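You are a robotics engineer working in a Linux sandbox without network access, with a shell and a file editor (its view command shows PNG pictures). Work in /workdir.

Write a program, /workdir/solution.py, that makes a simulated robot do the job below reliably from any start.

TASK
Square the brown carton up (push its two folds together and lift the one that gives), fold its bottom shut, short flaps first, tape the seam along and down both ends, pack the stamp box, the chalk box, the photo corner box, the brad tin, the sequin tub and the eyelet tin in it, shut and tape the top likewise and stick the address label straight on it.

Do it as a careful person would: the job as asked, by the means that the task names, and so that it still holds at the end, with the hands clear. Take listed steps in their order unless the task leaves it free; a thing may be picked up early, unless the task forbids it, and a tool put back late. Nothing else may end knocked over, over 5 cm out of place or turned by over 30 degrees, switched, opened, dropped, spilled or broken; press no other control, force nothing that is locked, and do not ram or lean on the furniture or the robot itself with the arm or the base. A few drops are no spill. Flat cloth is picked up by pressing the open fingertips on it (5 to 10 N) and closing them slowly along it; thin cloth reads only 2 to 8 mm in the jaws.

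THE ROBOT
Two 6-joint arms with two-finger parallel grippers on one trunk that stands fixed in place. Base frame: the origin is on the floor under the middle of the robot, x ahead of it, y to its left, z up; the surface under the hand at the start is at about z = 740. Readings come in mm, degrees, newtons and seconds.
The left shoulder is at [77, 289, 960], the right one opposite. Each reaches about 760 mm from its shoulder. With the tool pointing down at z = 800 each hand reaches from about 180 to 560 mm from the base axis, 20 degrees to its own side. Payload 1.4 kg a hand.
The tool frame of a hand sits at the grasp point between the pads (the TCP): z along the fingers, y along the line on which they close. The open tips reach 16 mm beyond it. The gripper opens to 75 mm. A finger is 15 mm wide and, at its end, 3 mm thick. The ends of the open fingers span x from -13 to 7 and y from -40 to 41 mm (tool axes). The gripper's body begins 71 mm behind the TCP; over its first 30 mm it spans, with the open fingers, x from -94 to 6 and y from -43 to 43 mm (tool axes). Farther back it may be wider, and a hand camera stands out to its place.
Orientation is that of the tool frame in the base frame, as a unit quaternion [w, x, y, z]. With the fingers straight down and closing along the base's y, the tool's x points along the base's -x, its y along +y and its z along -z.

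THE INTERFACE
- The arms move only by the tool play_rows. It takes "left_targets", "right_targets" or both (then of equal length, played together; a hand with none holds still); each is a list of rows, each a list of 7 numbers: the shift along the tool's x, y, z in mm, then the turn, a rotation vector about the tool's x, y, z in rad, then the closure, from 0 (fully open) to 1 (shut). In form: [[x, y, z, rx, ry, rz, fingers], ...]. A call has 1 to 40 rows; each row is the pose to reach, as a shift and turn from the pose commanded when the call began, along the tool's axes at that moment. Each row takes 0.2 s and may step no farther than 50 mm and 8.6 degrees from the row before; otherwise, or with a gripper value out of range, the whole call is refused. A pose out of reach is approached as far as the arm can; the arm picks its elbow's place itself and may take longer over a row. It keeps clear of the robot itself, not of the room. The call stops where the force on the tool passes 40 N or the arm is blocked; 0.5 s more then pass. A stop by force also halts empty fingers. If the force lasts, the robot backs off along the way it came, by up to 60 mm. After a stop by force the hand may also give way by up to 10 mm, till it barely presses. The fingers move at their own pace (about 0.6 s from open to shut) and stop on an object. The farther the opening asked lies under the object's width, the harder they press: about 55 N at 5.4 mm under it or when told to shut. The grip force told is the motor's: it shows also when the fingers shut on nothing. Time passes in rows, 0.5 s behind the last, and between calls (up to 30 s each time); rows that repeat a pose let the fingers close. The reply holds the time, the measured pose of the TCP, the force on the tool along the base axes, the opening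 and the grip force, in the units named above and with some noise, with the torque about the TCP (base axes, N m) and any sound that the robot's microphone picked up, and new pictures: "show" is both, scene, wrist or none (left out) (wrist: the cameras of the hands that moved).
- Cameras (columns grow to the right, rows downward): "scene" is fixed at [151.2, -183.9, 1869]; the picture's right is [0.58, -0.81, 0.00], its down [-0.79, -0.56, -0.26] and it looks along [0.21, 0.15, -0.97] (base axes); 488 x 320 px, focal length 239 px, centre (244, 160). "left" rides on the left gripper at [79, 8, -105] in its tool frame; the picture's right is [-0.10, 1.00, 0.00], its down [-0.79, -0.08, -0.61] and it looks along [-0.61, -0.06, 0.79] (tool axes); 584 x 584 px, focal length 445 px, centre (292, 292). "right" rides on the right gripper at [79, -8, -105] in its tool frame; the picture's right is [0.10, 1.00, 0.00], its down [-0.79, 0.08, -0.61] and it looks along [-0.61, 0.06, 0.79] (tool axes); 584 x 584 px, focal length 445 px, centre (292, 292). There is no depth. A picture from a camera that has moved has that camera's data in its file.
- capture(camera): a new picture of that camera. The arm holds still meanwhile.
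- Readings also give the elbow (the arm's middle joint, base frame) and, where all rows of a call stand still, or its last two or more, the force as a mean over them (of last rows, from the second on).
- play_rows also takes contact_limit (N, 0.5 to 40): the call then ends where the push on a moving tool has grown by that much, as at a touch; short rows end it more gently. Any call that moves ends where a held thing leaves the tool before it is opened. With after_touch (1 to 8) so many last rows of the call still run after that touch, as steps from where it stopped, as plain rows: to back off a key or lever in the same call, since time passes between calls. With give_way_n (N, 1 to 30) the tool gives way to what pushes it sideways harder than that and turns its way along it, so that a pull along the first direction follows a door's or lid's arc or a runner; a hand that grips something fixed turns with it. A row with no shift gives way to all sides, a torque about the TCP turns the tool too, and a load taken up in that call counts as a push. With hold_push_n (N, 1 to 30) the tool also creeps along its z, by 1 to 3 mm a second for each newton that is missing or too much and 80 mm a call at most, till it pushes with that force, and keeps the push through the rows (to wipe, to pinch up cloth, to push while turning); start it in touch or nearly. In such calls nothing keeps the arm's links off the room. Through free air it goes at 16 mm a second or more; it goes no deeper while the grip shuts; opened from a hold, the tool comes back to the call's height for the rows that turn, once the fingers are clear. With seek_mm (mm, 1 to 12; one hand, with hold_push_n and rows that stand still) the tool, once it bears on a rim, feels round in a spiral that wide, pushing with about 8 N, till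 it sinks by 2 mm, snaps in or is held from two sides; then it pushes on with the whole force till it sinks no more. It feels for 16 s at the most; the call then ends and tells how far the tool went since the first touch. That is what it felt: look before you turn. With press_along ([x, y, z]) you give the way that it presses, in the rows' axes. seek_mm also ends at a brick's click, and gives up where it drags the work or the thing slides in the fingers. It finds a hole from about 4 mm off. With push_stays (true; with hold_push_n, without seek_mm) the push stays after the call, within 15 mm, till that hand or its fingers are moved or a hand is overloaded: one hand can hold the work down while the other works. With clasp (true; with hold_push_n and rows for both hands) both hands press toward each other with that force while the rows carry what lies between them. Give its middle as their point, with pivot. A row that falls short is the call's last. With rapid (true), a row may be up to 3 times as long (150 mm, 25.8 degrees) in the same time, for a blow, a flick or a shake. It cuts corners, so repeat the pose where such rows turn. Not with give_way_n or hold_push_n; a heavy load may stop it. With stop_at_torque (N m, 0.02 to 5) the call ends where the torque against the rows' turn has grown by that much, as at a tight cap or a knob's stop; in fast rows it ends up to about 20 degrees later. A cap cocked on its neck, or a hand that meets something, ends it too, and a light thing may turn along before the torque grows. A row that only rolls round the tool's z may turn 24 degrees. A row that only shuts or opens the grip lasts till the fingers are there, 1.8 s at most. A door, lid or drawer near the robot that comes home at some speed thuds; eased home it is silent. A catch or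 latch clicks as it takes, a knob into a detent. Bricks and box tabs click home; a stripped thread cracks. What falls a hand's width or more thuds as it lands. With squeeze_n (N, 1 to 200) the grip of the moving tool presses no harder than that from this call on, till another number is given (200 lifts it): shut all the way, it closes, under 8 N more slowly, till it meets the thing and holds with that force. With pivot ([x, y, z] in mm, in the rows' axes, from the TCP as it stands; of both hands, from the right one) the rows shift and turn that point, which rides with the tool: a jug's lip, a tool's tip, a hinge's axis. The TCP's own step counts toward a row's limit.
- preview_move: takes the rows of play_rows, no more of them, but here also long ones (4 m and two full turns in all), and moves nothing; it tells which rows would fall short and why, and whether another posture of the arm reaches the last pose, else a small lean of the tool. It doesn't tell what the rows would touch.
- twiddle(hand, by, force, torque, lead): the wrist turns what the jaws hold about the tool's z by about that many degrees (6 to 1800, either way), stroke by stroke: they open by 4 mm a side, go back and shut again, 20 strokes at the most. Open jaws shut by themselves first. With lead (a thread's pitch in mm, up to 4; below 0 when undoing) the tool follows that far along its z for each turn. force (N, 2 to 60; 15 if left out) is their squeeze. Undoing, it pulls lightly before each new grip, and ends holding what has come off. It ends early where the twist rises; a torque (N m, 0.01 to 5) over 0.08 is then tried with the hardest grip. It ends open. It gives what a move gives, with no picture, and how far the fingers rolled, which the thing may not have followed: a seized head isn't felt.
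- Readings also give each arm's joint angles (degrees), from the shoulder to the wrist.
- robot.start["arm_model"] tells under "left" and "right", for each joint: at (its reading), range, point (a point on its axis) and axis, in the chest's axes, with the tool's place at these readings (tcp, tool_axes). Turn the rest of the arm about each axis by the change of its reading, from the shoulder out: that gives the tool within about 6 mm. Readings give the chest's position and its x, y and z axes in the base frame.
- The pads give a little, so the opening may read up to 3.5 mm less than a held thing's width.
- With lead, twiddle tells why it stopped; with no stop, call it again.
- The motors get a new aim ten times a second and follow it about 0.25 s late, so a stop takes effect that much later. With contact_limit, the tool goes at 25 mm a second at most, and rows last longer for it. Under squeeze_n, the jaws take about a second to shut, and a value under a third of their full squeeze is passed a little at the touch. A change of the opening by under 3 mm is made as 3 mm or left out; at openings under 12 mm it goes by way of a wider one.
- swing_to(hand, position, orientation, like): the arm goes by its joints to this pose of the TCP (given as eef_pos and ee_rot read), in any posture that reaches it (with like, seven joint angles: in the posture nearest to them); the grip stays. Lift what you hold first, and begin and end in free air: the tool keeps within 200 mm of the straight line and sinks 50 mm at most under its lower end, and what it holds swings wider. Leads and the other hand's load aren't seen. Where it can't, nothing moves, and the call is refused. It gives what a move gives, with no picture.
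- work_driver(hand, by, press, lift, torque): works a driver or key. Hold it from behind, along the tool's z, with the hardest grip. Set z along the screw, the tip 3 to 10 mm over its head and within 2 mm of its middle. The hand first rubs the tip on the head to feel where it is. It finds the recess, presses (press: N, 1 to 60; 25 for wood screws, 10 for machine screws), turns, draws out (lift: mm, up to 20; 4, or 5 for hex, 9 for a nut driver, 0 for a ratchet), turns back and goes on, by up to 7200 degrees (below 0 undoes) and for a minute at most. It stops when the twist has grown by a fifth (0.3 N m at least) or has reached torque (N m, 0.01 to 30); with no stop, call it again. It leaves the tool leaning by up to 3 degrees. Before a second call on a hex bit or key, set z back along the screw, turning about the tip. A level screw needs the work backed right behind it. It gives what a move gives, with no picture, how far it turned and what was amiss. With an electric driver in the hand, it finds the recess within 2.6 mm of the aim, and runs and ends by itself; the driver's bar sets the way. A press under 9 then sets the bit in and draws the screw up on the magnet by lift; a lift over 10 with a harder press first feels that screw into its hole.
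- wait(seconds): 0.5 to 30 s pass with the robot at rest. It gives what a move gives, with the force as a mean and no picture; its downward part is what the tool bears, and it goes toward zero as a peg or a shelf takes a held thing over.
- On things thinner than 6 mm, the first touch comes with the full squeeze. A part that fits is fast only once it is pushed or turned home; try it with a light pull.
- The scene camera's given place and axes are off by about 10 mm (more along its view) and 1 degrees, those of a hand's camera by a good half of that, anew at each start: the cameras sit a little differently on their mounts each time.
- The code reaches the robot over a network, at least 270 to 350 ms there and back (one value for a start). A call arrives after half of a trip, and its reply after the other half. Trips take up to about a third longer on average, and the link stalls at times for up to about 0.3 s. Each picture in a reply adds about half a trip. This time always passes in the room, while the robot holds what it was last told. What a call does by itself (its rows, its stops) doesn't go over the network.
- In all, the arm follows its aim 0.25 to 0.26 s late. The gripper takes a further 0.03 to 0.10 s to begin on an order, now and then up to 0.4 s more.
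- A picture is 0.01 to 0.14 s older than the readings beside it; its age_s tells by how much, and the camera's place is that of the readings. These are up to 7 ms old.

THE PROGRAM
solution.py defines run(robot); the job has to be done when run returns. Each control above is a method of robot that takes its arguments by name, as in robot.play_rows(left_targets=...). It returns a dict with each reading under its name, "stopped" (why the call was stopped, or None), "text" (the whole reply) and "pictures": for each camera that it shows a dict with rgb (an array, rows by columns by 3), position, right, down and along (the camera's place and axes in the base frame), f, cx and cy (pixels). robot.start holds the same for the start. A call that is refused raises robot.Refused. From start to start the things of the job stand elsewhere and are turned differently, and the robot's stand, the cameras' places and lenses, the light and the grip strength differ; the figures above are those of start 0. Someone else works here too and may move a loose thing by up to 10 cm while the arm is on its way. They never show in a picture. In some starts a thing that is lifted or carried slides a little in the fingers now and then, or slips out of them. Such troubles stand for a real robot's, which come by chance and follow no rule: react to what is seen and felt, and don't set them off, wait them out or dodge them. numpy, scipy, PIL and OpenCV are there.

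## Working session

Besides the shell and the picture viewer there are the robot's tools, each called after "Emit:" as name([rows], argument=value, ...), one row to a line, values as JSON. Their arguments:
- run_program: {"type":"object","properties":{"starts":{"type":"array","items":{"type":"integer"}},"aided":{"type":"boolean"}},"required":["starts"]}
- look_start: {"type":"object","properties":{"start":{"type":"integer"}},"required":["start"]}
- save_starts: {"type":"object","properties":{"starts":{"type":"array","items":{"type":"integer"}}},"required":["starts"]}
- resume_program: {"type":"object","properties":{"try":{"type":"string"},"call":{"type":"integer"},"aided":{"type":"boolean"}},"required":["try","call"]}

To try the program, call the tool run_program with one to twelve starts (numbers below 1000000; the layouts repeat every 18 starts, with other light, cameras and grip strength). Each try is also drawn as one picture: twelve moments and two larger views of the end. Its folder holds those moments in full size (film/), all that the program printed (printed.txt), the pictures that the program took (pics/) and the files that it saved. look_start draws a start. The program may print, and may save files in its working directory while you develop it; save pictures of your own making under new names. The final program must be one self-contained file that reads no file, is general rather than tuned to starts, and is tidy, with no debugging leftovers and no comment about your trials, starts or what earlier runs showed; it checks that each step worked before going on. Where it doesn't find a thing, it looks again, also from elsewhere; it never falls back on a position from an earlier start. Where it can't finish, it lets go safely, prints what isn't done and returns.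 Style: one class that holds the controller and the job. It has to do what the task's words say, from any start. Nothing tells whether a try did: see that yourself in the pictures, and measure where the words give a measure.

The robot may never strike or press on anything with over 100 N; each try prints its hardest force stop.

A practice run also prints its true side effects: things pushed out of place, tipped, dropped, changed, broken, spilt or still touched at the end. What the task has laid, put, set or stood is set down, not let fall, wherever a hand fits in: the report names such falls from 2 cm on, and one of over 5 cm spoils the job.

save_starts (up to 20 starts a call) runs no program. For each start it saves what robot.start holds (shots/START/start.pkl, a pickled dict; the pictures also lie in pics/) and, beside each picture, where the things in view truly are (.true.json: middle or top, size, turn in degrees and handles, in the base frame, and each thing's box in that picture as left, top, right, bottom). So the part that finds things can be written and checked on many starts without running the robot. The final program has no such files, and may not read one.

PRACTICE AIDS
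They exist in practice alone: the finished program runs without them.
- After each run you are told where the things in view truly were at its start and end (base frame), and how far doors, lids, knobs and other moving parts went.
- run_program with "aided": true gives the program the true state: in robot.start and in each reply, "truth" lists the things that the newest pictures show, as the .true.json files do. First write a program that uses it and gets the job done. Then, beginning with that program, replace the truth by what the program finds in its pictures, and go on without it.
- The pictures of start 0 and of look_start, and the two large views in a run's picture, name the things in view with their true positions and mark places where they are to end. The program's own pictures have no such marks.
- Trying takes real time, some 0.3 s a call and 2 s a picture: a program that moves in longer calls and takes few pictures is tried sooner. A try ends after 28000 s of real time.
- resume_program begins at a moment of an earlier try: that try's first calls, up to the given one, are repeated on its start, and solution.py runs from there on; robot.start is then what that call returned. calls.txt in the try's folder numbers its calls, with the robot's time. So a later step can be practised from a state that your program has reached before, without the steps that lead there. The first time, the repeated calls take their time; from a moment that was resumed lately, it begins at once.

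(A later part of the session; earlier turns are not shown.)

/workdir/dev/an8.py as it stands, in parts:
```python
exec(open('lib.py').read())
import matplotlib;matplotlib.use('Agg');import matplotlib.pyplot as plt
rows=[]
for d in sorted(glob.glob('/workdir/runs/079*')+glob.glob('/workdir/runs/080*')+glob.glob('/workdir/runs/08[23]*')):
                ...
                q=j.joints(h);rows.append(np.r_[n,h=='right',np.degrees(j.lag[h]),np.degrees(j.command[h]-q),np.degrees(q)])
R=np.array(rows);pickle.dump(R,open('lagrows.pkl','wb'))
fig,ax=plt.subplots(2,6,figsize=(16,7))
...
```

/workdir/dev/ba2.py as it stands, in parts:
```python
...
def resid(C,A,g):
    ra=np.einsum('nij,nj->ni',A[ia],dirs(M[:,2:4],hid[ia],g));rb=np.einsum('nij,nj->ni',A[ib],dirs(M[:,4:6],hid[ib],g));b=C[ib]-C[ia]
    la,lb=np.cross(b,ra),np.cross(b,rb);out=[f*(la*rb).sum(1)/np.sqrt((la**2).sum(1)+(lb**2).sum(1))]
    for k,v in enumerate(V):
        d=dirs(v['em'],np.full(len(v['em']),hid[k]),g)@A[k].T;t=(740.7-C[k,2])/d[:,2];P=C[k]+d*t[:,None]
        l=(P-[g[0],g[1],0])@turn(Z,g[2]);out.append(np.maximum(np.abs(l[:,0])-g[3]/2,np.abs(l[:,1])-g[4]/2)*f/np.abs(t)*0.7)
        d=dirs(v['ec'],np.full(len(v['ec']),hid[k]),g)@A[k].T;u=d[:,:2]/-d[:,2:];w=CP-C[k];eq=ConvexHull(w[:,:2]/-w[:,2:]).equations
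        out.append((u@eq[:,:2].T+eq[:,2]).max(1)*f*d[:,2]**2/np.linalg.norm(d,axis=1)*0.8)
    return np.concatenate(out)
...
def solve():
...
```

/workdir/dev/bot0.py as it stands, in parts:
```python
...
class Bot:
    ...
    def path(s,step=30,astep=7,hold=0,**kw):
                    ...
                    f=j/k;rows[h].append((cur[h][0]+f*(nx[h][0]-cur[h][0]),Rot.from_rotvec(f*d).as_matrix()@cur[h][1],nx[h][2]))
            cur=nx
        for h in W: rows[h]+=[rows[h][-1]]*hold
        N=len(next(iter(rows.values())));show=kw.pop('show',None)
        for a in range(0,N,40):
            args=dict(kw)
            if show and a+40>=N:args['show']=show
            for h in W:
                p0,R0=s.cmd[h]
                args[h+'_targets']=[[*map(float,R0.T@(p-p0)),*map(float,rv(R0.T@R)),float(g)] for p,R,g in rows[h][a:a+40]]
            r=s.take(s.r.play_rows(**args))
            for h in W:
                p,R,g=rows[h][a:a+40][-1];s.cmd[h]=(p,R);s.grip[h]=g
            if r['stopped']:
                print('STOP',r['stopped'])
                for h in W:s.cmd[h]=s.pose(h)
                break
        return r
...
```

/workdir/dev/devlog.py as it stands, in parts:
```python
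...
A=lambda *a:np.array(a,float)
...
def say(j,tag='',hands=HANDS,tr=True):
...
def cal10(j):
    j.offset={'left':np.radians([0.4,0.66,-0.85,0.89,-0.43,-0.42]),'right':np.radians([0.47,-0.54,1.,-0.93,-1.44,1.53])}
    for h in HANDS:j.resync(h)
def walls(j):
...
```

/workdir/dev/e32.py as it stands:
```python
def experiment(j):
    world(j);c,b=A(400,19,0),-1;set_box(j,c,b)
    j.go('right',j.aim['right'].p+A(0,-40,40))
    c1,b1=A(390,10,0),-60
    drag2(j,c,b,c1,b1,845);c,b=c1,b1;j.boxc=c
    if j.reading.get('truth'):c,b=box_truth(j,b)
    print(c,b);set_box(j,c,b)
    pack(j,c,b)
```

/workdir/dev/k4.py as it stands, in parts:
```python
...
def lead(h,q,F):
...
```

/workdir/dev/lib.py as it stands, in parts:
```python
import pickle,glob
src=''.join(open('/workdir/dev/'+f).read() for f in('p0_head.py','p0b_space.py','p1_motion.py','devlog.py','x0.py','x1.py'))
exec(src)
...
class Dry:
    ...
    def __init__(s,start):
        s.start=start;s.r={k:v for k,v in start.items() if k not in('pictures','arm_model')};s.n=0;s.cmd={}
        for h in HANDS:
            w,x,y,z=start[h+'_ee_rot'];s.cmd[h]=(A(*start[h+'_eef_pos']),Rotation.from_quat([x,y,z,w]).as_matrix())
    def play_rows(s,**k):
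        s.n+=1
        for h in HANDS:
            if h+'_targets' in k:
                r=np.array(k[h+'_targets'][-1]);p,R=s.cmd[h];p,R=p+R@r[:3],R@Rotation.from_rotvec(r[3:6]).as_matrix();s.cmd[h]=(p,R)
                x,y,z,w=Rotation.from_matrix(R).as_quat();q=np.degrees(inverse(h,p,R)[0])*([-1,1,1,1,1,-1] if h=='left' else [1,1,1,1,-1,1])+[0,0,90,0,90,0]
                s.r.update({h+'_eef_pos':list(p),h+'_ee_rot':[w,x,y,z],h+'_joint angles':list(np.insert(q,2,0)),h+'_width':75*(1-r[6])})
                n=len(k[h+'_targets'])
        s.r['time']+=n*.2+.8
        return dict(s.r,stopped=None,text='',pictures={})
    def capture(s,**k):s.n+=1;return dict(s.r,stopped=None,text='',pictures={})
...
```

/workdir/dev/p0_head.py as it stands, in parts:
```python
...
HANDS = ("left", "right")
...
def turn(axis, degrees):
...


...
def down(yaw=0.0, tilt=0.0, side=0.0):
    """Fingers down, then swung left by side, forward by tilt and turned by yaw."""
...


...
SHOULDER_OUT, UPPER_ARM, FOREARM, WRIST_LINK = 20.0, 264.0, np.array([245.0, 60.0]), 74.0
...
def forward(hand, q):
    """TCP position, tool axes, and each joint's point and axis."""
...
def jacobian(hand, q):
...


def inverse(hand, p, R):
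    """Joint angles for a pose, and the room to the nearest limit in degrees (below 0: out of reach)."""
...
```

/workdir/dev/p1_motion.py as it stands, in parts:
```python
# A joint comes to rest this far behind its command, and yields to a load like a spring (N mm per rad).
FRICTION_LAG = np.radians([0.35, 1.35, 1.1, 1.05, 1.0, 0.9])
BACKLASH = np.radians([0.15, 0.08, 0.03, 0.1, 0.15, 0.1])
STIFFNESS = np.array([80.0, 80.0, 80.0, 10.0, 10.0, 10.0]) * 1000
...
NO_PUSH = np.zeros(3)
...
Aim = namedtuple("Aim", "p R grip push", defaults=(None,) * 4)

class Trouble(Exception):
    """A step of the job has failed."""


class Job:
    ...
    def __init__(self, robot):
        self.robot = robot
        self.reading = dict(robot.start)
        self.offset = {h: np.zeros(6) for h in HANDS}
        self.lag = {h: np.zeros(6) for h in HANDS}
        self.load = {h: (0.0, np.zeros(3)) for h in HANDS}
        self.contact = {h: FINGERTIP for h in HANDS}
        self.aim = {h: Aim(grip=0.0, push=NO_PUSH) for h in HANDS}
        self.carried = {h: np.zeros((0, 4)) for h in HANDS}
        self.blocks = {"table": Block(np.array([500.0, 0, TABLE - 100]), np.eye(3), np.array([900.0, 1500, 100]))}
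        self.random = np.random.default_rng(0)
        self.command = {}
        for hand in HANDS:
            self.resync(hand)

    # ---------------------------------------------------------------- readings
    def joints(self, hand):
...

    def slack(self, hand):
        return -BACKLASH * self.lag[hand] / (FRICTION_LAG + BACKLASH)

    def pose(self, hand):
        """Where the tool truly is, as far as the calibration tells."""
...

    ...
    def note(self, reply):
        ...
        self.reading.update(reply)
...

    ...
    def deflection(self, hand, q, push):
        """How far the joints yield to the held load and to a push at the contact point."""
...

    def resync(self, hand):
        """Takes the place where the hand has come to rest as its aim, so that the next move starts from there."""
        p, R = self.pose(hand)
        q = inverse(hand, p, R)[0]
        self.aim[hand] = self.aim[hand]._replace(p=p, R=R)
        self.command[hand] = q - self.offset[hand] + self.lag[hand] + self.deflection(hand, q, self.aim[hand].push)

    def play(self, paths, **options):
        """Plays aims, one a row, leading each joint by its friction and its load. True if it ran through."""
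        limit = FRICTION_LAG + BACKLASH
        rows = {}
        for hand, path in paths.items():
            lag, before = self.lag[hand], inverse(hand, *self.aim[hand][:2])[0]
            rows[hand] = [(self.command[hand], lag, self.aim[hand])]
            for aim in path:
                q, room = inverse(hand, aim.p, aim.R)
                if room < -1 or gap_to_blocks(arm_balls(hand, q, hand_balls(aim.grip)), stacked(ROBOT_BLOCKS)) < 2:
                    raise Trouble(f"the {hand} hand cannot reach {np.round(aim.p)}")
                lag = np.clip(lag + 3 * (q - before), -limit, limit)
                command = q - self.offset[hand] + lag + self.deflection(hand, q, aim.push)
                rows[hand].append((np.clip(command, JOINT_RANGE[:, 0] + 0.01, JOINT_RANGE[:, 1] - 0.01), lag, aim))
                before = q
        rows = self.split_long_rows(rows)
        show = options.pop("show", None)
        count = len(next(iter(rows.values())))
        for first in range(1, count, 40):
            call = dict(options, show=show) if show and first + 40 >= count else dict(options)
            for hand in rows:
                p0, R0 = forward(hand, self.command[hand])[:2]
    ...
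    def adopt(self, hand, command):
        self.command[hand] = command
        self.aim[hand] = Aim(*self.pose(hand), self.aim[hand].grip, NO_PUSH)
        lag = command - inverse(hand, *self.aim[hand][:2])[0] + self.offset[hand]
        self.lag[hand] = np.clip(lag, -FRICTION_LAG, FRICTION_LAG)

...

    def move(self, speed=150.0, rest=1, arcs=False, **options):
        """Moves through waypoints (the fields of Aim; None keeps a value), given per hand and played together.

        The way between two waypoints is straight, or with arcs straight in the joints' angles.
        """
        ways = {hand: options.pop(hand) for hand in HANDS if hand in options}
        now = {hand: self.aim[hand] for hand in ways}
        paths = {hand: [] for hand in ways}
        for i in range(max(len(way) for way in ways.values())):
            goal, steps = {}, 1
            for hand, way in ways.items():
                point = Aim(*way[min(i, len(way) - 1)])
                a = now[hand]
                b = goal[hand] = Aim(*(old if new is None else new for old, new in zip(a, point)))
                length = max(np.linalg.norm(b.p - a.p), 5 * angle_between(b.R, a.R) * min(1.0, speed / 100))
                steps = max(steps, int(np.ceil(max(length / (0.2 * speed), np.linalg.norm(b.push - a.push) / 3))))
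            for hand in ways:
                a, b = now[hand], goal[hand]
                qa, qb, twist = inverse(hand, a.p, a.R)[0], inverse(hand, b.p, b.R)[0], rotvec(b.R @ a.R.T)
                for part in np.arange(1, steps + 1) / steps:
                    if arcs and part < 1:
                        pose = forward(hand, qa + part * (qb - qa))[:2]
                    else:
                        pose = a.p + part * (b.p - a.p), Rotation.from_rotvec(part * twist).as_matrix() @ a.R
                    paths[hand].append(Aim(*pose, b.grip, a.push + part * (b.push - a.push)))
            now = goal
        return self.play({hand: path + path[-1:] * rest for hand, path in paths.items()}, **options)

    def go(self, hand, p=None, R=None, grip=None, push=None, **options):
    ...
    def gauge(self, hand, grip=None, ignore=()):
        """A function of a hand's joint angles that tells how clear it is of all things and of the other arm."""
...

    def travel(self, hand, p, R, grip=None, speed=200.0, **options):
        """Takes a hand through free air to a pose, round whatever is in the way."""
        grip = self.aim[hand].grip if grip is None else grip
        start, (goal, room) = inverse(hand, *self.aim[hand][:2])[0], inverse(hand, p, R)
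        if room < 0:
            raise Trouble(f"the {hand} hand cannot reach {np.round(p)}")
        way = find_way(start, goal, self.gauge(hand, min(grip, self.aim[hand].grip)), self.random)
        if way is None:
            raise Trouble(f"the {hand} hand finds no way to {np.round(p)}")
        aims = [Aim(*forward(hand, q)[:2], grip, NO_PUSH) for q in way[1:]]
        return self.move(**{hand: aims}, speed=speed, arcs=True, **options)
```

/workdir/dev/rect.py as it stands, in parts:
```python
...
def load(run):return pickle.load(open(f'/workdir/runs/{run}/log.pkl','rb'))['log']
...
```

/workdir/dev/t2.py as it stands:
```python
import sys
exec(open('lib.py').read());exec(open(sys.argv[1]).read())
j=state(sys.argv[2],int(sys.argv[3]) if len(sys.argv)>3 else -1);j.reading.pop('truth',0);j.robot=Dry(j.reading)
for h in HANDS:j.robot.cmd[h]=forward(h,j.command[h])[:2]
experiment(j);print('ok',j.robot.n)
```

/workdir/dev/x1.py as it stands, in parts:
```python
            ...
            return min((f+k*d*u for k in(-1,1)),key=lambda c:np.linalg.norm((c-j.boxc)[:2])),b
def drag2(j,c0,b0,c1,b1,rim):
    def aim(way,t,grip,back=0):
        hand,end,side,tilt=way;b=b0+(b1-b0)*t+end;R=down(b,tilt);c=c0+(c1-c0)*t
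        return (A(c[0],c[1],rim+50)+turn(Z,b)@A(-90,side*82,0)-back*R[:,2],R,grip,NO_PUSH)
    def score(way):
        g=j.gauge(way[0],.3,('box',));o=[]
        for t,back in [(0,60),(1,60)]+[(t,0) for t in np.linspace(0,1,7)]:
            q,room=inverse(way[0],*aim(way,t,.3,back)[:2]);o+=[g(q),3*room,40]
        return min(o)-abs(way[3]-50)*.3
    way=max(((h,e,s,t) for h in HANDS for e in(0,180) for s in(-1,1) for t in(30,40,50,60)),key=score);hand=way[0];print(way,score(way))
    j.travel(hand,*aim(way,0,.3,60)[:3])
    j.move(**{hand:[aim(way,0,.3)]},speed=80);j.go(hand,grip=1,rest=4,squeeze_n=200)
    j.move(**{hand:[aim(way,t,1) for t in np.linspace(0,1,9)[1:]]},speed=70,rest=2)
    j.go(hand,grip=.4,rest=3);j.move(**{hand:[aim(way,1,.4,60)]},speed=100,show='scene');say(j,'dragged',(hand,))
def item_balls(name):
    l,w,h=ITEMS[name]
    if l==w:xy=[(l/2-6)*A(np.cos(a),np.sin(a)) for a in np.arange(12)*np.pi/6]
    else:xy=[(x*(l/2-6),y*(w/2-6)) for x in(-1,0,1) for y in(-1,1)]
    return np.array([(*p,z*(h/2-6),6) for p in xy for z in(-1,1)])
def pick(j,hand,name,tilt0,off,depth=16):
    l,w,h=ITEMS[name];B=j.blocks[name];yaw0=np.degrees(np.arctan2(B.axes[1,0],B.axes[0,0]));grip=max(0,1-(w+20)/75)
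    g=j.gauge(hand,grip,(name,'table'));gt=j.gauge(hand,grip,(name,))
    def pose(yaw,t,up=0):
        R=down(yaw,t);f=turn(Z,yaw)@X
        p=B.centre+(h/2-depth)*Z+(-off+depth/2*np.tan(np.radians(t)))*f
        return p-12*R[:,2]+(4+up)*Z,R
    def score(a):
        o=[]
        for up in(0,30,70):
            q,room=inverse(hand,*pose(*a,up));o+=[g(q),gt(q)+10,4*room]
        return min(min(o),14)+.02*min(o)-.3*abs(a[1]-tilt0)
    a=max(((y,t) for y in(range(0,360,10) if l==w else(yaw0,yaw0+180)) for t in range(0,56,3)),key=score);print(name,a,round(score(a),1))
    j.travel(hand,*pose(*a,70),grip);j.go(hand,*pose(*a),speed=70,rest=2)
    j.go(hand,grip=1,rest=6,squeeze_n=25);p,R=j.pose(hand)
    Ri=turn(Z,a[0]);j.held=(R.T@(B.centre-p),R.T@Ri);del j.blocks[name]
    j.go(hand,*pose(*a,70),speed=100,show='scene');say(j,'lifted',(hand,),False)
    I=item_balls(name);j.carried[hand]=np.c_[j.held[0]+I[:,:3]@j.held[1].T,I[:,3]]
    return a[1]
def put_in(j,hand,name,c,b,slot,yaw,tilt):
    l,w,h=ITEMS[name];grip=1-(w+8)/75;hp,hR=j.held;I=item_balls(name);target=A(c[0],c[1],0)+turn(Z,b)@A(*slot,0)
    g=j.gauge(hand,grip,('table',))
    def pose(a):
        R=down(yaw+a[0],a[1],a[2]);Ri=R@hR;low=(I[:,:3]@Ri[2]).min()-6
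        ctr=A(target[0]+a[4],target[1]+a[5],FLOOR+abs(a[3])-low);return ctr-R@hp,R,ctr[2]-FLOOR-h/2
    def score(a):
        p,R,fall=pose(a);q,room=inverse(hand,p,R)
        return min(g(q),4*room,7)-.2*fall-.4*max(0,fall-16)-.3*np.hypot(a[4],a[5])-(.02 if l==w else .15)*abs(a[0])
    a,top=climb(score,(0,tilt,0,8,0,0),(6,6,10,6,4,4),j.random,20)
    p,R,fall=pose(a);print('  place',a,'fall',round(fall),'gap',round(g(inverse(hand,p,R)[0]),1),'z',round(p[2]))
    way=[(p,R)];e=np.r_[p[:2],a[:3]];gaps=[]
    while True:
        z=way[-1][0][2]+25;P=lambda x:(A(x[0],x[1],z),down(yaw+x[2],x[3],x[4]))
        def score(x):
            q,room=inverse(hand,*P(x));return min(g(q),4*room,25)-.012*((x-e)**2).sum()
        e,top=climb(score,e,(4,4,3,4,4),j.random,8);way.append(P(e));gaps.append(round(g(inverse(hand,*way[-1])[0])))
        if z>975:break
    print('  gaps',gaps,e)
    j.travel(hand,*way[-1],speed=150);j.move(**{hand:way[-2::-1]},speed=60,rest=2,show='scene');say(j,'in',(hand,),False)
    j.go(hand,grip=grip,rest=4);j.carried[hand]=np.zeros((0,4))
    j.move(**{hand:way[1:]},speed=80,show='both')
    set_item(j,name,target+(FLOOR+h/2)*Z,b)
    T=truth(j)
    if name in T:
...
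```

View /workdir/v/a.png

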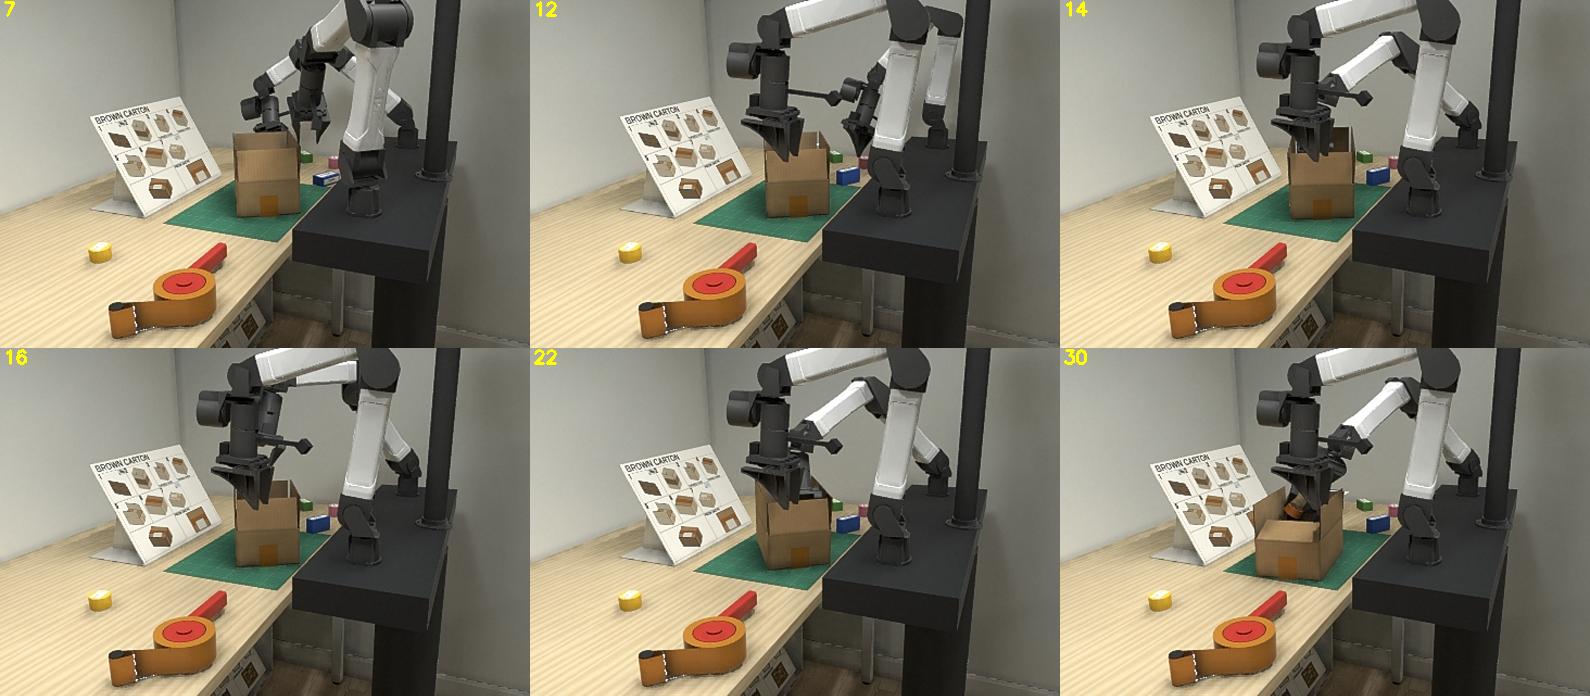

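```bash
cd /workdir/dev; python3 - <<'EOF'
s=open('an8.py').read()
s=s.replace("import matplotlib;matplotlib.use('Agg');import matplotlib.pyplot as plt\n","")
s=s[:s.index('fig,ax')]+'''
np.set_printoptions(precision=2)
lim=np.degrees(FRICTION_LAG+BACKLASH)
for hh in(0,1):
  for i in range(6):
    o=f'h{hh} q{i+1}'
    for sg in(-1,1):
        m=(R[:,1]==hh)&(R[:,2+i]*sg>.98*lim[i])
        if m.sum():o+=f'  dir{sg:+d} n{m.sum():3d} '+str(np.percentile(R[m,8+i],[5,25,50,75,95]))
    print(o)
print('per start, joint 2,3,4,5 median |lag|')
for n in range(11):
    print(n,np.array([np.median((R[:,8+i]*np.sign(R[:,2+i]))[(R[:,0]==n)&(R[:,1]==hh)&(np.abs(R[:,2+i])>.98*lim[i])]) for hh in(0,1) for i in range(6)]))
print(R[-4:,2:14])
'''
open('an8.py','w').write(s)
EOF
python3 an8.py
```

```text
h0 q1  dir-1 n 45 [-1.23 -0.45 -0.17  0.12  2.41]  dir+1 n 48 [-0.13  0.17  0.29  0.43  0.6 ]
h0 q2  dir-1 n 50 [-2.13 -1.72 -1.33 -0.67 -0.22]  dir+1 n 42 [0.63 1.02 1.2  1.38 1.79]
h0 q3  dir-1 n 29 [-1.98 -1.56 -1.42 -1.1  -0.66]  dir+1 n 64 [0.36 0.66 0.88 1.11 1.48]
h0 q4  dir-1 n 46 [-1.76 -1.46 -1.2  -0.92 -0.55]  dir+1 n 45 [0.49 0.99 1.22 1.43 1.87]
h0 q5  dir-1 n 38 [-1.6  -1.18 -1.04 -0.92 -0.8 ]  dir+1 n 55 [-1.27  0.75  0.97  1.18  1.54]
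h0 q6  dir-1 n 33 [-1.43 -0.96 -0.74 -0.5   2.53]  dir+1 n 49 [0.44 0.69 0.85 0.91 1.26]
h1 q1  dir-1 n 50 [-1.08 -0.5  -0.33 -0.14  0.16]  dir+1 n 56 [-0.86 -0.04  0.21  0.36  2.95]
h1 q2  dir-1 n 58 [-2.09 -1.68 -1.28 -0.92 -0.32]  dir+1 n 49 [0.58 0.92 1.28 1.51 1.87]
h1 q3  dir-1 n 40 [-2.   -1.41 -1.23 -0.8   0.24]  dir+1 n 63 [0.38 0.68 0.83 1.09 1.46]
h1 q4  dir-1 n 49 [-1.89 -1.57 -1.32 -1.06 -0.85]  dir+1 n 56 [-0.02  1.    1.24  1.39  1.77]
h1 q5  dir-1 n 68 [-2.82 -1.26 -0.99 -0.88  0.49]  dir+1 n 37 [0.48 0.89 0.99 1.16 1.29]
h1 q6  dir-1 n 57 [-1.18 -1.03 -0.83 -0.62 -0.42]  dir+1 n 40 [-0.67  0.67  0.96  1.26  2.1 ]
per start, joint 2,3,4,5 median |lag|
0 [0.18 1.12 0.95 0.85 1.08 0.67 0.29 1.2  0.93 1.25 0.97 0.77]
1 [0.2  1.45 0.83 1.34 0.91 0.54 0.2  1.31 0.77 1.34 0.94 0.96]
2 [0.31 1.3  1.14 1.64 1.23 0.8  0.28 1.3  1.04 1.11 0.96 0.83]
3 [0.33 1.15 0.87 1.06 0.89 0.9  0.24 1.22 1.03 1.33 1.32 0.99]
4 [ 0.23  1.07  0.67  1.23  1.04  0.88  0.49  1.9   1.25  0.63 -0.19  0.75]
5 [0.33 1.33 1.47 1.12 1.18 0.84 0.3  1.05 1.09 1.11 1.16 1.1 ]
6 [0.51 1.22 1.01 1.42 0.96 0.88 0.25 1.24 1.13 1.41 0.97 0.95]
7 [0.23 1.04 0.82 1.14 0.8  0.88 0.25 1.23 0.79 1.34 0.96 0.85]
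8 [0.09 1.21 1.13 0.65 0.99 0.91 0.21 1.25 1.17 1.27 0.9  0.78]
9 [0.23 1.31 1.01 1.47 0.82 0.74 0.37 1.06 0.93 1.15 0.96 1.17]
10 [0.24 1.2  1.34 0.94 1.11 0.73 0.25 1.6  0.68 1.25 1.12 0.8 ]
[[-0.5  -1.43 -1.13  1.15  1.15 -1.   -0.32 -2.11 -0.83  1.28  0.96 -0.43]
 [ 0.5   1.43 -1.13  1.15 -1.15  1.   -0.07  1.82 -2.06  1.81 -1.37  1.2 ]
 [ 0.02 -1.43  0.99  0.74  0.28  1.    0.18 -1.7   0.65  0.57  0.32  0.67]
 [ 0.5  -1.43  1.13 -1.15 -1.15 -1.    0.29 -0.8   0.85 -1.61 -0.96 -0.87]]
```

```bash
cd /workdir/dev; cat > an9.py <<'EOF'
exec(open('lib.py').read())
np.set_printoptions(precision=2)
R=pickle.load(open('lagrows.pkl','rb'));R=R[(R[:,0]!=4)&(R[:,0]!=10)];lim=np.degrees(FRICTION_LAG+BACKLASH)
def grav(h,q):
    p,Rt,P,Ax=forward(h,q);ms=[((P[1]+P[2])/2,1.0,1),((P[2]+P[3])/2,1.0,2),(P[3],.45,3),(P[4],.4,4),(P[4]+60*Rt[:,2],.8,5)]
    return np.array([sum(m*np.cross(c-P[i],Z)@Ax[i] for c,m,k in ms if k>=i) for i in range(6)])/100
G=np.array([grav(HANDS[int(r[1])],np.radians(r[14:])) for r in R])
keys=sorted(set((r[0],r[1]) for r in R));K=np.array([keys.index((r[0],r[1])) for r in R])
JI=[]
for r in R:
    h=HANDS[int(r[1])];q=np.radians(r[14:]);p=forward(h,q)[0];d=p-A(300,0,960);S=np.eye(6);S[:3,3:]=-np.array([[0,-d[2],d[1]],[d[2],0,-d[0]],[-d[1],d[0],0]]);S[:,3:]*=np.pi/180
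    JI.append(np.degrees(np.linalg.solve(jacobian(h,q),S)))
JI=np.array(JI);sg=np.sign(R[:,2:8]);ok=np.abs(R[:,2:8])>.98*lim;D=R[:,8:14]
def fit(terr,load,perstart):
    nk=len(keys)
    def model(x):
        a,b,c,e=x[:6],x[6:12]*load,x[12:18]*load,x[18:24]*load;T=x[24:24+6*nk].reshape(nk,6)*terr;F=x[24+6*nk:].reshape(nk,6)*perstart
        return sg*(a+b*np.abs(G))*(1+F[K])+c*G+e+np.einsum('nij,nj->ni',JI,T[K])
    res=lambda x:np.r_[(model(x)-D)[ok],x*.01,x[24+6*nk:]*.7]
    s=least_squares(res,np.zeros(24+12*nk),loss='soft_l1',f_scale=.2);r=model(s.x)-D
    print(terr,load,perstart,np.array([1.48*np.median(np.abs(r[ok[:,i],i])) for i in range(6)]));return s.x
fit(0,0,0);x=fit(0,1,0);print(x[:24].reshape(4,6));x=fit(1,0,0);x=fit(1,1,0);print(x[:24].reshape(4,6));print(x[24:24+6*len(keys)].reshape(-1,6)[:8]);x=fit(1,1,1);print(x[24+6*len(keys):].reshape(-1,6)[:8])
print(G.mean(0),G.std(0))
EOF
python3 an9.py
```

```text
0 0 0 [0.3  0.42 0.34 0.33 0.24 0.28]
0 1 0 [0.33 0.25 0.26 0.32 0.2  0.32]
[[ 0.25  0.07 -0.69  1.14  0.94  0.84]
 [ 0.    0.17  0.33  0.37  0.64 -0.  ]
 [-0.    0.03  0.13  0.09 -0.23 -0.  ]
 [ 0.02  0.02  0.5  -0.   -0.01  0.04]]
1 0 0 [0.24 0.44 0.28 0.33 0.18 0.4 ]
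1 1 0 [0.26 0.26 0.22 0.26 0.17 0.37]
[[ 0.28  0.3  -1.36  1.1   0.92  0.78]
 [ 0.    0.14  0.45  0.61  0.43  0.  ]
 [ 0.    0.03  0.17 -0.02 -0.07  0.  ]
 [-0.01  0.05  1.1  -0.28  0.03 -0.03]]
[[ 0.86  0.52  1.38  0.08 -0.13 -0.01]
 [ 0.92 -0.11  1.37  0.01 -0.11 -0.08]
 [ 0.37 -0.66  2.67 -0.41  0.21 -0.23]
 [ 0.95  0.05  0.81 -0.06 -0.   -0.17]
 [ 1.39  0.02  1.27  0.04 -0.22  0.23]
 [-0.06  0.74  2.42  0.24  0.01  0.22]
 [ 0.79  0.25  1.12  0.08 -0.01  0.08]
 [ 1.05 -0.08  1.12 -0.16 -0.21 -0.09]]
1 1 1 [0.27 0.25 0.18 0.2  0.15 0.29]
[[-0.14 -0.03  0.07 -0.21  0.13 -0.12]
 [ 0.03 -0.   -0.1  -0.02 -0.05  0.03]
 [-0.13  0.14  0.01  0.27 -0.08 -0.57]
 [ 0.01 -0.07 -0.26 -0.09 -0.1  -0.19]
 [-0.01 -0.05  0.12  0.07  0.11  0.1 ]
 [-0.03  0.09 -0.02  0.    0.05 -0.12]
 [-0.02 -0.09 -0.11 -0.18 -0.11 -0.  ]
 [-0.04 -0.02  0.02 -0.03  0.28  0.1 ]]
[ 0.   -6.19 -5.22 -0.13 -0.   -0.  ] [0.   3.58 0.45 0.44 0.2  0.  ]
```

```bash
cd /workdir/dev; python3 - <<'EOF'
s=open('p1_motion.py').read()
s=s.replace('''FRICTION_LAG = np.radians([0.35, 1.35, 1.1, 1.05, 1.0, 0.9])
''','''FRICTION_LAG = np.radians([0.28, 0.15, 1.05, 1.2, 1.0, 0.85])
DROOP = np.radians([0.0, -0.17, -0.18, 0.0, 0.0, 0.0])
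''')
s=s.replace('''class Trouble(Exception):''','''def lag_limit(q):
    """How far a command leads a moving joint; the shoulder's friction grows with the arm's reach."""
    lever = 5.4 * UPPER_ARM * np.sin(q[1]) + 3.7 * (FOREARM @ [np.cos(q[1] + q[2]), np.sin(q[1] + q[2])] + 20)
    return FRICTION_LAG + BACKLASH + np.radians([0, abs(lever) / 1000, 0, 0, 0, 0])


class Trouble(Exception):''')
s=s.replace('''        self.load = {''','''        self.trim = {h: np.zeros(6) for h in HANDS}
        self.load = {''')
s=s.replace('''        return -BACKLASH * self.lag[hand] / (FRICTION_LAG + BACKLASH)''','''        return -BACKLASH * np.clip(self.lag[hand] / lag_limit(self.command[hand]), -1, 1)''')
a=s.index('    def resync');b=s.index('    def play')
s=s[:a]+'''    def lead(self, hand, q, lag, push):
        """The command that brings the joints to q."""
        return q - self.offset[hand] + lag + DROOP + self.trim[hand] + self.deflection(hand, q, push)

    def anchor(self, hand):
        """Takes the place where a free hand has come to rest as its aim, so that the next move makes up for the miss."""
        p, R = self.pose(hand)
        self.aim[hand] = self.aim[hand]._replace(p=p, R=R)
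        miss = self.command[hand] - self.lead(hand, inverse(hand, p, R)[0], self.lag[hand], self.aim[hand].push)
        self.trim[hand] = np.clip(self.trim[hand] + miss, -0.03, 0.03)

'''+s[b:]
s=s.replace('''        self.command = {}
        for hand in HANDS:
            self.resync(hand)
''','''        self.command = {h: self.joints(h) for h in HANDS}
        for hand in HANDS:
            self.anchor(hand)
''')
s=s.replace('''        limit = FRICTION_LAG + BACKLASH
        rows = {}''','''        rows = {}''')
s=s.replace('''                lag = np.clip(lag + 3 * (q - before), -limit, limit)
                command = q - self.offset[hand] + lag + self.deflection(hand, q, aim.push)
''','''                lag = np.clip(lag + 5 * (q - before), -lag_limit(q), lag_limit(q))
                command = self.lead(hand, q, lag, aim.push)
''')
s=s.replace('''        self.lag[hand] = np.clip(lag, -FRICTION_LAG, FRICTION_LAG)''','''        self.lag[hand], self.trim[hand] = np.clip(lag, -lag_limit(command), lag_limit(command)), np.zeros(6)''')
s=s.replace('''    def move(self, speed=150.0, rest=1, arcs=False, **options):''','''    def move(self, speed=150.0, rest=1, arcs=False, exact=False, **options):''')
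s=s.replace('''        The way between two waypoints is straight, or with arcs straight in the joints' angles.
        """
        ways = {hand: options.pop(hand) for hand in HANDS if hand in options}
''','''        The way between two waypoints is straight, or with arcs straight in the joints' angles.
        With exact, the hands begin in free air and make up for what they have missed so far.
        """
        ways = {hand: options.pop(hand) for hand in HANDS if hand in options}
        for hand in ways if exact else ():
            self.anchor(hand)
''')
s=s.replace('''        aims = [Aim(*forward(hand, q)[:2], grip, NO_PUSH) for q in way[1:]]
''','''        aims = [Aim(*forward(hand, q)[:2], grip, NO_PUSH) for q in way[1:]]
        self.trim[hand] = np.zeros(6)
''').replace('''    def travel(self, hand, p, R, grip=None, speed=200.0, **options):''','''    def travel(self, hand, p, R, grip=None, speed=200.0, rest=3, **options):''').replace("speed=speed, arcs=True, **options)","speed=speed, rest=rest, arcs=True, **options)")
open('p1_motion.py','w').write(s)
s=open('devlog.py').read()
s=s.replace("for h in HANDS:j.resync(h)","for h in HANDS:j.anchor(h)")
open('devlog.py','w').write(s)
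s=open('x1.py').read()
a=s.index('def drag2');b=s.index('def item_balls')
s=s[:a]+'''def drag2(j,c0,b0,c1,b1,rim):
    def aim(way,t,grip,back=0):
        hand,end,side,tilt,s=way;b=b0+(b1-b0)*t+end;R=down(b,tilt);c=c0+(c1-c0)*t
        return (A(c[0],c[1],rim+55)+turn(Z,b)@A(s,side*82,0)-back*R[:,2],R,grip,NO_PUSH)
    def score(way):
        k=way[2]*(-1 if way[1] else 1);g=j.gauge(way[0],.4,('box',));g0=j.gauge(way[0],.4,(f'box fn{k}',f'box n{k}'));o=[]
        for t,back in [(0,60),(1,60)]+[(t,0) for t in np.linspace(0,1,7)]:
            q,room=inverse(way[0],*aim(way,t,.3,back)[:2]);o+=[g(q),3*room,40]+([3*g0(q)] if t==0 else[])
        return min(o)-abs(way[3]-35)*.1
    way=max(((h,e,s,t,x) for h in HANDS for e in(0,180) for s in(-1,1) for t in(15,30,45,60) for x in(-90,-60,-30)),key=score);hand=way[0];print(way,score(way))
    j.travel(hand,*aim(way,0,.4,60)[:3])
    j.move(**{hand:[aim(way,0,.4)]},speed=80,exact=True);j.go(hand,grip=1,rest=4,squeeze_n=200)
    j.move(**{hand:[aim(way,t,1) for t in np.linspace(0,1,9)[1:]]},speed=70,rest=2)
    j.go(hand,grip=.5,rest=3);j.move(**{hand:[aim(way,1,.5,60)]},speed=100,show='scene');say(j,'dragged',(hand,))
'''+s[b:]
s=s.replace("grip=max(0,1-(w+20)/75)","grip=max(0,1-(w+26)/75)")
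s=s.replace("j.travel(hand,*pose(*a,70),grip);j.go(hand,*pose(*a),speed=70,rest=2)","j.travel(hand,*pose(*a,70),grip);j.go(hand,*pose(*a,28),speed=70,rest=3,exact=True);j.go(hand,*pose(*a),speed=50,rest=3,exact=True);say(j,'at',(hand,),False)")
s=s.replace("j.go(hand,*pose(*a,70),speed=100,show='scene');say(j,'lifted',(hand,),False)","j.load[hand]=(.6,j.held[0]);j.go(hand,*pose(*a,70),speed=100)")
s=s.replace('''    j.travel(hand,*way[-1],speed=150);j.move(**{hand:way[-2::-1]},speed=60,rest=2,show='scene');say(j,'in',(hand,),False)
    j.go(hand,grip=grip,rest=4);j.carried[hand]=np.zeros((0,4))''','''    j.travel(hand,*way[-1],speed=150);E=[]
    for i in range(len(way)-2,-1,-2):
        j.move(**{hand:way[max(i-1,0):i+1][::-1]},speed=60,rest=3,exact=True);e=j.pose(hand)[0]-j.aim[hand].p;E.append(e.round())
        if np.linalg.norm(e)>12:j.note(j.robot.capture(camera='scene'));say(j,'stuck');raise Trouble(str(E))
    print('  E',*E)
    j.load[hand]=(0,A(0,0,0));j.go(hand,grip=grip,rest=4);j.carried[hand]=np.zeros((0,4))''')
s=s.replace("print('  gaps',gaps,e)","")
open('x1.py','w').write(s)
EOF
python3 - <<'EOF'
exec(open('/workdir/dev/lib.py').read())
R=pickle.load(open('/workdir/dev/lagrows.pkl','rb'))
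exec(open('/workdir/dev/an9.py').read().split('def grav')[1].split('G=np')[0].join(['def grav','']))
for r in R[::25]:q=np.radians(r[14:]);print(round(.07+.17*abs(grav('right',q)[1]),2),round(np.degrees(lag_limit(q)-BACKLASH)[1],2),end=' | ')
EOF
python3 t2.py e32.py 077 2>&1 | cut -c1-200 | head -8
```

```text
0.96 1.16 | 0.94 1.14 | 0.97 1.16 | 0.96 1.15 | 0.96 1.16 | 1.49 1.66 | 1.5 1.67 | 0.81 0.95 | ('left', 0, -1, 30, -60) 39.5
[7 dragged] t=510 | l p[268.  51. 965.] e[-5.6  4.3 13.1] er2.4 F[ 5. -1.  3.] w38
[390.  10.   0.] -60
stamp box (np.float64(65.0), 27) 14.2
[11 at] t=522 | r p[ 285. -233.  769.] e[ 1.7 -4.1 -1.1] er2.9 F[ 5.  1. -1.] w72
  place [  3.5  24.3 -15.1   0.    0.2  -3.1] fall 3 gap 6.5 z 780
[17 stuck] t=537 | l p[269. 333. 984.] e[-0.8  3.2  9.3] er1.9 F[ 5. -1.  3.] w38 | r p[395.  38. 860.] e[ -1.9  -2.4 -20.5] er2.8 F[ 5.  1. -1.] w0
Traceback (most recent call last):
```

```bash
cd /workdir/dev; sed -i 's/np.radians(\[0.28, 0.15, 1.05/np.radians([0.28, 0.05, 1.05/' p1_motion.py; python3 - <<'EOF'
s=open('lib.py').read()
s=s.replace('''r=np.array(k[h+'_targets'][-1]);p,R=s.cmd[h];p,R=p+R@r[:3],R@Rotation.from_rotvec(r[3:6]).as_matrix();s.cmd[h]=(p,R)
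''','''p0,R0=s.cmd[h]
                for r in np.array(k[h+'_targets']):
                    p,R=p0+R0@r[:3],R0@Rotation.from_rotvec(r[3:6]).as_matrix();qc=inverse(h,p,R)[0]-DROOP;L=lag_limit(qc)-BACKLASH;s.q[h]=np.clip(s.q[h],qc-L,qc+L)
                s.cmd[h]=(p,R);p,R=forward(h,s.q[h])[:2]
''').replace("s.n=0;s.cmd={}","s.n=0;s.cmd={};s.q={}").replace("Rotation.from_quat([x,y,z,w]).as_matrix())\n    def play_rows","Rotation.from_quat([x,y,z,w]).as_matrix());s.q[h]=inverse(h,*s.cmd[h])[0]\n    def play_rows")
open('lib.py','w').write(s)
EOF
python3 t2.py e32.py 077 2>&1 | cut -c1-200 | tail -8;  ./mk.sh x0.py x1.py e32.py
```

```text
[63 at] t=669 | r p[ 317. -399.  778.] e[-0.  0. -0.] er0.0 F[ 5.  1. -1.] w70
  place [ 0.   3.9 12.3  0.  -0.  -0. ] fall 3 gap 7.1 z 790
  E [-0. -0. -2.] [0. 0. 2.] [-0. -0. -0.] [ 1. -1.  0.]
photo corner box (np.float64(-46.0), 12) 0.3
[75 at] t=703 | r p[ 446. -446.  774.] e[-0.  0. -0.] er0.0 F[ 5.  1. -1.] w66
  place [ 0.1  5.2 -1.2 -0.2  0.   0. ] fall 3 gap 5.9 z 786
  E [ 1. -2. -0.] [-0. -0. -0.] [ 0.  0. -0.] [ 0.  0. -0.]
ok 84
```

Emit:
resume_program(try="077_start10", call=152, aided=true)

```text
start 10: the program ran to its end; ended at 757 s after 82 calls; force stops 0; side effects: none; picture: runs/084_start10/film.png
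truly, at the start (base frame, mm): brown carton middle [425.0, 120.0, 743.0], turned -90.0 degrees; stamp box middle [292.0, -210.0, 756.0], turned -115.0 degrees; brown carton inside top [380.0, 120.0, 825.0], turned -90.0 degrees; chalk box middle [455.0, -221.0, 752.0], turned 52.0 degrees; photo corner box middle [447.0, -447.0, 757.0], turned -46.0 degrees; brad tin middle [598.0, -246.0, 752.0], turned -57.0 degrees; sequin tub middle [318.0, -399.0, 759.0], turned -71.0 degrees; eyelet tin middle [584.0, 459.0, 755.0], turned -74.0 degrees; address label middle [545.0, -358.0, 815.0], turned -90.0 degrees; brown carton left bottom flap middle [338.0, 150.0, 750.0], turned to 0.0 degrees (shut 90.0, open 0.0); brown carton front bottom flap middle [334.0, 120.0, 743.0], turned to 0.0 degrees (shut 90.0, open 0.0); brown carton left wall middle [425.0, 150.0, 750.0], turned to 2.0 degrees (shut 90.0, open 0.0); brown carton back bottom flap middle [334.0, -40.0, 753.0], turned to 0.0 degrees (shut 90.0, open 0.0); brown carton back wall middle [425.0, -40.0, 753.0], turned to 178.0 degrees (shut 90.0, open 0.0); brown carton left top flap middle [512.0, 150.0, 750.0], turned to 0.0 degrees (shut 90.0, open 0.0); brown carton front top flap middle [516.0, 120.0, 743.0], turned to 0.0 degrees (shut 90.0, open 0.0)
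truly, at the end (base frame, mm): brown carton middle [459.0, 55.0, 794.0], turned -61.0 degrees; stamp box middle [390.0, 80.0, 764.0], turned -62.0 degrees; brown carton inside top [388.0, 16.0, 749.0], turned -61.0 degrees; chalk box middle [331.0, 56.0, 760.0], turned 123.0 degrees; photo corner box middle [368.0, -6.0, 764.0], turned -61.0 degrees; brad tin middle [451.0, -25.0, 761.0], turned -38.0 degrees; sequin tub middle [422.0, 24.0, 764.0], turned -147.0 degrees; eyelet tin middle [394.0, -58.0, 764.0], turned -121.0 degrees; address label middle [545.0, -358.0, 815.0], turned -90.0 degrees; brown carton back top flap middle [318.0, -28.0, 885.0], turned to -0.5 degrees (shut 90.0, open 0.0); brown carton front top flap middle [459.0, 55.0, 885.0], turned to 0.4 degrees (shut 90.0, open 0.0); brown carton left top flap middle [335.0, 112.0, 881.0], turned to -0.2 degrees (shut 90.0, open 0.0); brown carton right top flap middle [443.0, -84.0, 881.0], turned to -0.4 degrees (shut 90.0, open 0.0); brown carton back wall middle [318.0, -28.0, 794.0], turned to 91.8 degrees (shut 90.0, open 0.0); brown carton left wall middle [335.0, 112.0, 794.0], turned to 88.2 degrees (shut 90.0, open 0.0); brown carton right wall middle [443.0, -84.0, 794.0], turned to 88.2 degrees (shut 90.0, open 0.0)
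truly, parts that move: brown carton left bottom flap turns from 90 (shut) to 0 (open) degrees: 0 at the start, 0 to 89.8 on the way, 89.8 at the end; brown carton front bottom flap turns from 90 (shut) to 0 (open) degrees: 0 at the start, 0 to 90.2 on the way, 90.1 at the end; brown carton left wall turns from 90 (shut) to 0 (open) degrees: 2 at the start, 2 to 88.2 on the way, 88.2 at the end; brown carton back bottom flap turns from 90 (shut) to 0 (open) degrees: 0 at the start, 0 to 89.9 on the way, 89.9 at the end; brown carton back wall turns from 90 (shut) to 0 (open) degrees: 178 at the start, 91.8 to 178 on the way, 91.8 at the end; brown carton left top flap turns from 90 (shut) to 0 (open) degrees: 0 at the start, -0.2 to 1.2 on the way, -0.2 at the end; brown carton front top flap turns from 90 (shut) to 0 (open) degrees: 0 at the start, 0 to 0.4 on the way, 0.4 at the end; brown carton back top flap turns from 90 (shut) to 0 (open) degrees: 0.5 at the start, -0.6 to 0.5 on the way, -0.5 at the end
state 0.0 /workdir/runs/082_start10/states.pkl
('left', 0, -1, 30, -60) 39.5
[7 dragged] t=513 | l p[272.  45. 952.] e[-1.9 -1.9  0.3] er0.3 F[-1. -1. -4.] w38
      bB:90 bT:-1 bW:92 fB:90 fT:0 lT:1 lW:88 rT:0 carton[460.0, 53.0, 794.0] y-59.0 t90
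[389.7  10.8 794. ] -59.0
stamp box (np.float64(65.0), 27) 14.2
[11 at] t=526 | r p[ 282. -229.  769.] e[-1.1  0.  -0.4] er0.3 F[ 0. -1.  4.] w72
  place [  2.   26.6 -12.3   0.    0.5  -2.7] fall 3 gap 6.6 z 780
  E [ 2. -3.  6.] [-2. -1. -5.] [1. 1. 4.] [-2. -2.  4.]
  lies [-59.2  35.9 764. ] -3.0 0
  box [387.3  15.2 794. ] -61.0
chalk box (np.float64(52.0), 30) 10.8
[23 at] t=564 | r p[ 442. -238.  762.] e[0.5 0.1 0.4] er0.4 F[ 0. -0.  4.] w75
  place [-0.1 27.3  4.6 12.8 -2.5 -2.8] fall 16 gap 4.3 z 786
  E [-0. -4. -2.] [ 3.  1. -0.] [1. 1. 4.] [-0. -2. -3.]
  lies [-62.9 -29.5 760. ] 4.0 0
  box [387.3  15.2 794. ] -61.0
brad tin (300, 42) 13.7
[35 at] t=605 | r p[ 596. -246.  760.] e[-1.1 -0.7 -1.2] er0.8 F[-1.  1.  3.] w75
  place [ 7.3 48.6 16.9 12.  -1.9  0.1] fall 17 gap 5.2 z 783
  E [-0. -3. -3.] [1. 1. 1.] [ 0. -1.  1.] [-2.  1. -1.]
  box [387.3  15.2 794. ] -61.0
eyelet tin (330, 42) 14.5
[48 at] t=648 | l p[591. 478. 768.] e[-0.  -0.6  1.5] er0.2 F[ 0. -0.  3.] w74
  place [ 0.1 43.8 -7.8 -0.   0.   0. ] fall 2 gap 7.3 z 779
  E [ 0. -1. -3.] [2. 0. 1.] [ 1.  1. -0.] [ 1. -1.  3.]
  box [387.3  15.2 794. ] -61.0
sequin tub (20, 9) 14.3
[61 at] t=689 | r p[ 316. -400.  778.] e[-1.2 -0.4  0.6] er0.3 F[-0. -1.  4.] w70
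  place [-2.8  6.1 12.8 -0.   1.5 -6.5] fall 3 gap 6.1 z 790
  E [-1. -3.  1.] [ 1.  1. -0.] [-1.  0.  0.] [-4. -2. -1.]
  lies [  9.2  34.6 764. ] -86.0 0
  box [387.3  15.2 794. ] -61.0
photo corner box (np.float64(-46.0), 12) 0.3
[73 at] t=727 | r p[ 446. -445.  775.] e[-0.1  1.3  1.4] er0.3 F[-0.  2.  5.] w66
  place [-0.   9.1  0.4  0.6  1.1 -2.7] fall 2 gap 3.3 z 783
  E [-1. -3. -1.] [ 0. -0. -1.] [2. 3. 8.] [-4. -2.  1.]
  lies [  9.2 -27.2 764. ] 0.0 4
  box [387.3  15.2 794. ] -61.0
```

```bash
cd /workdir/dev; f=$(ls ../runs/084_start10/pics/*_right.png | tail -2); python3 tile.py /workdir/v/a.png 3 0.8 $f $(ls ../runs/084_start10/pics/*_left.png | tail -1)
```

```text
(no output)
```

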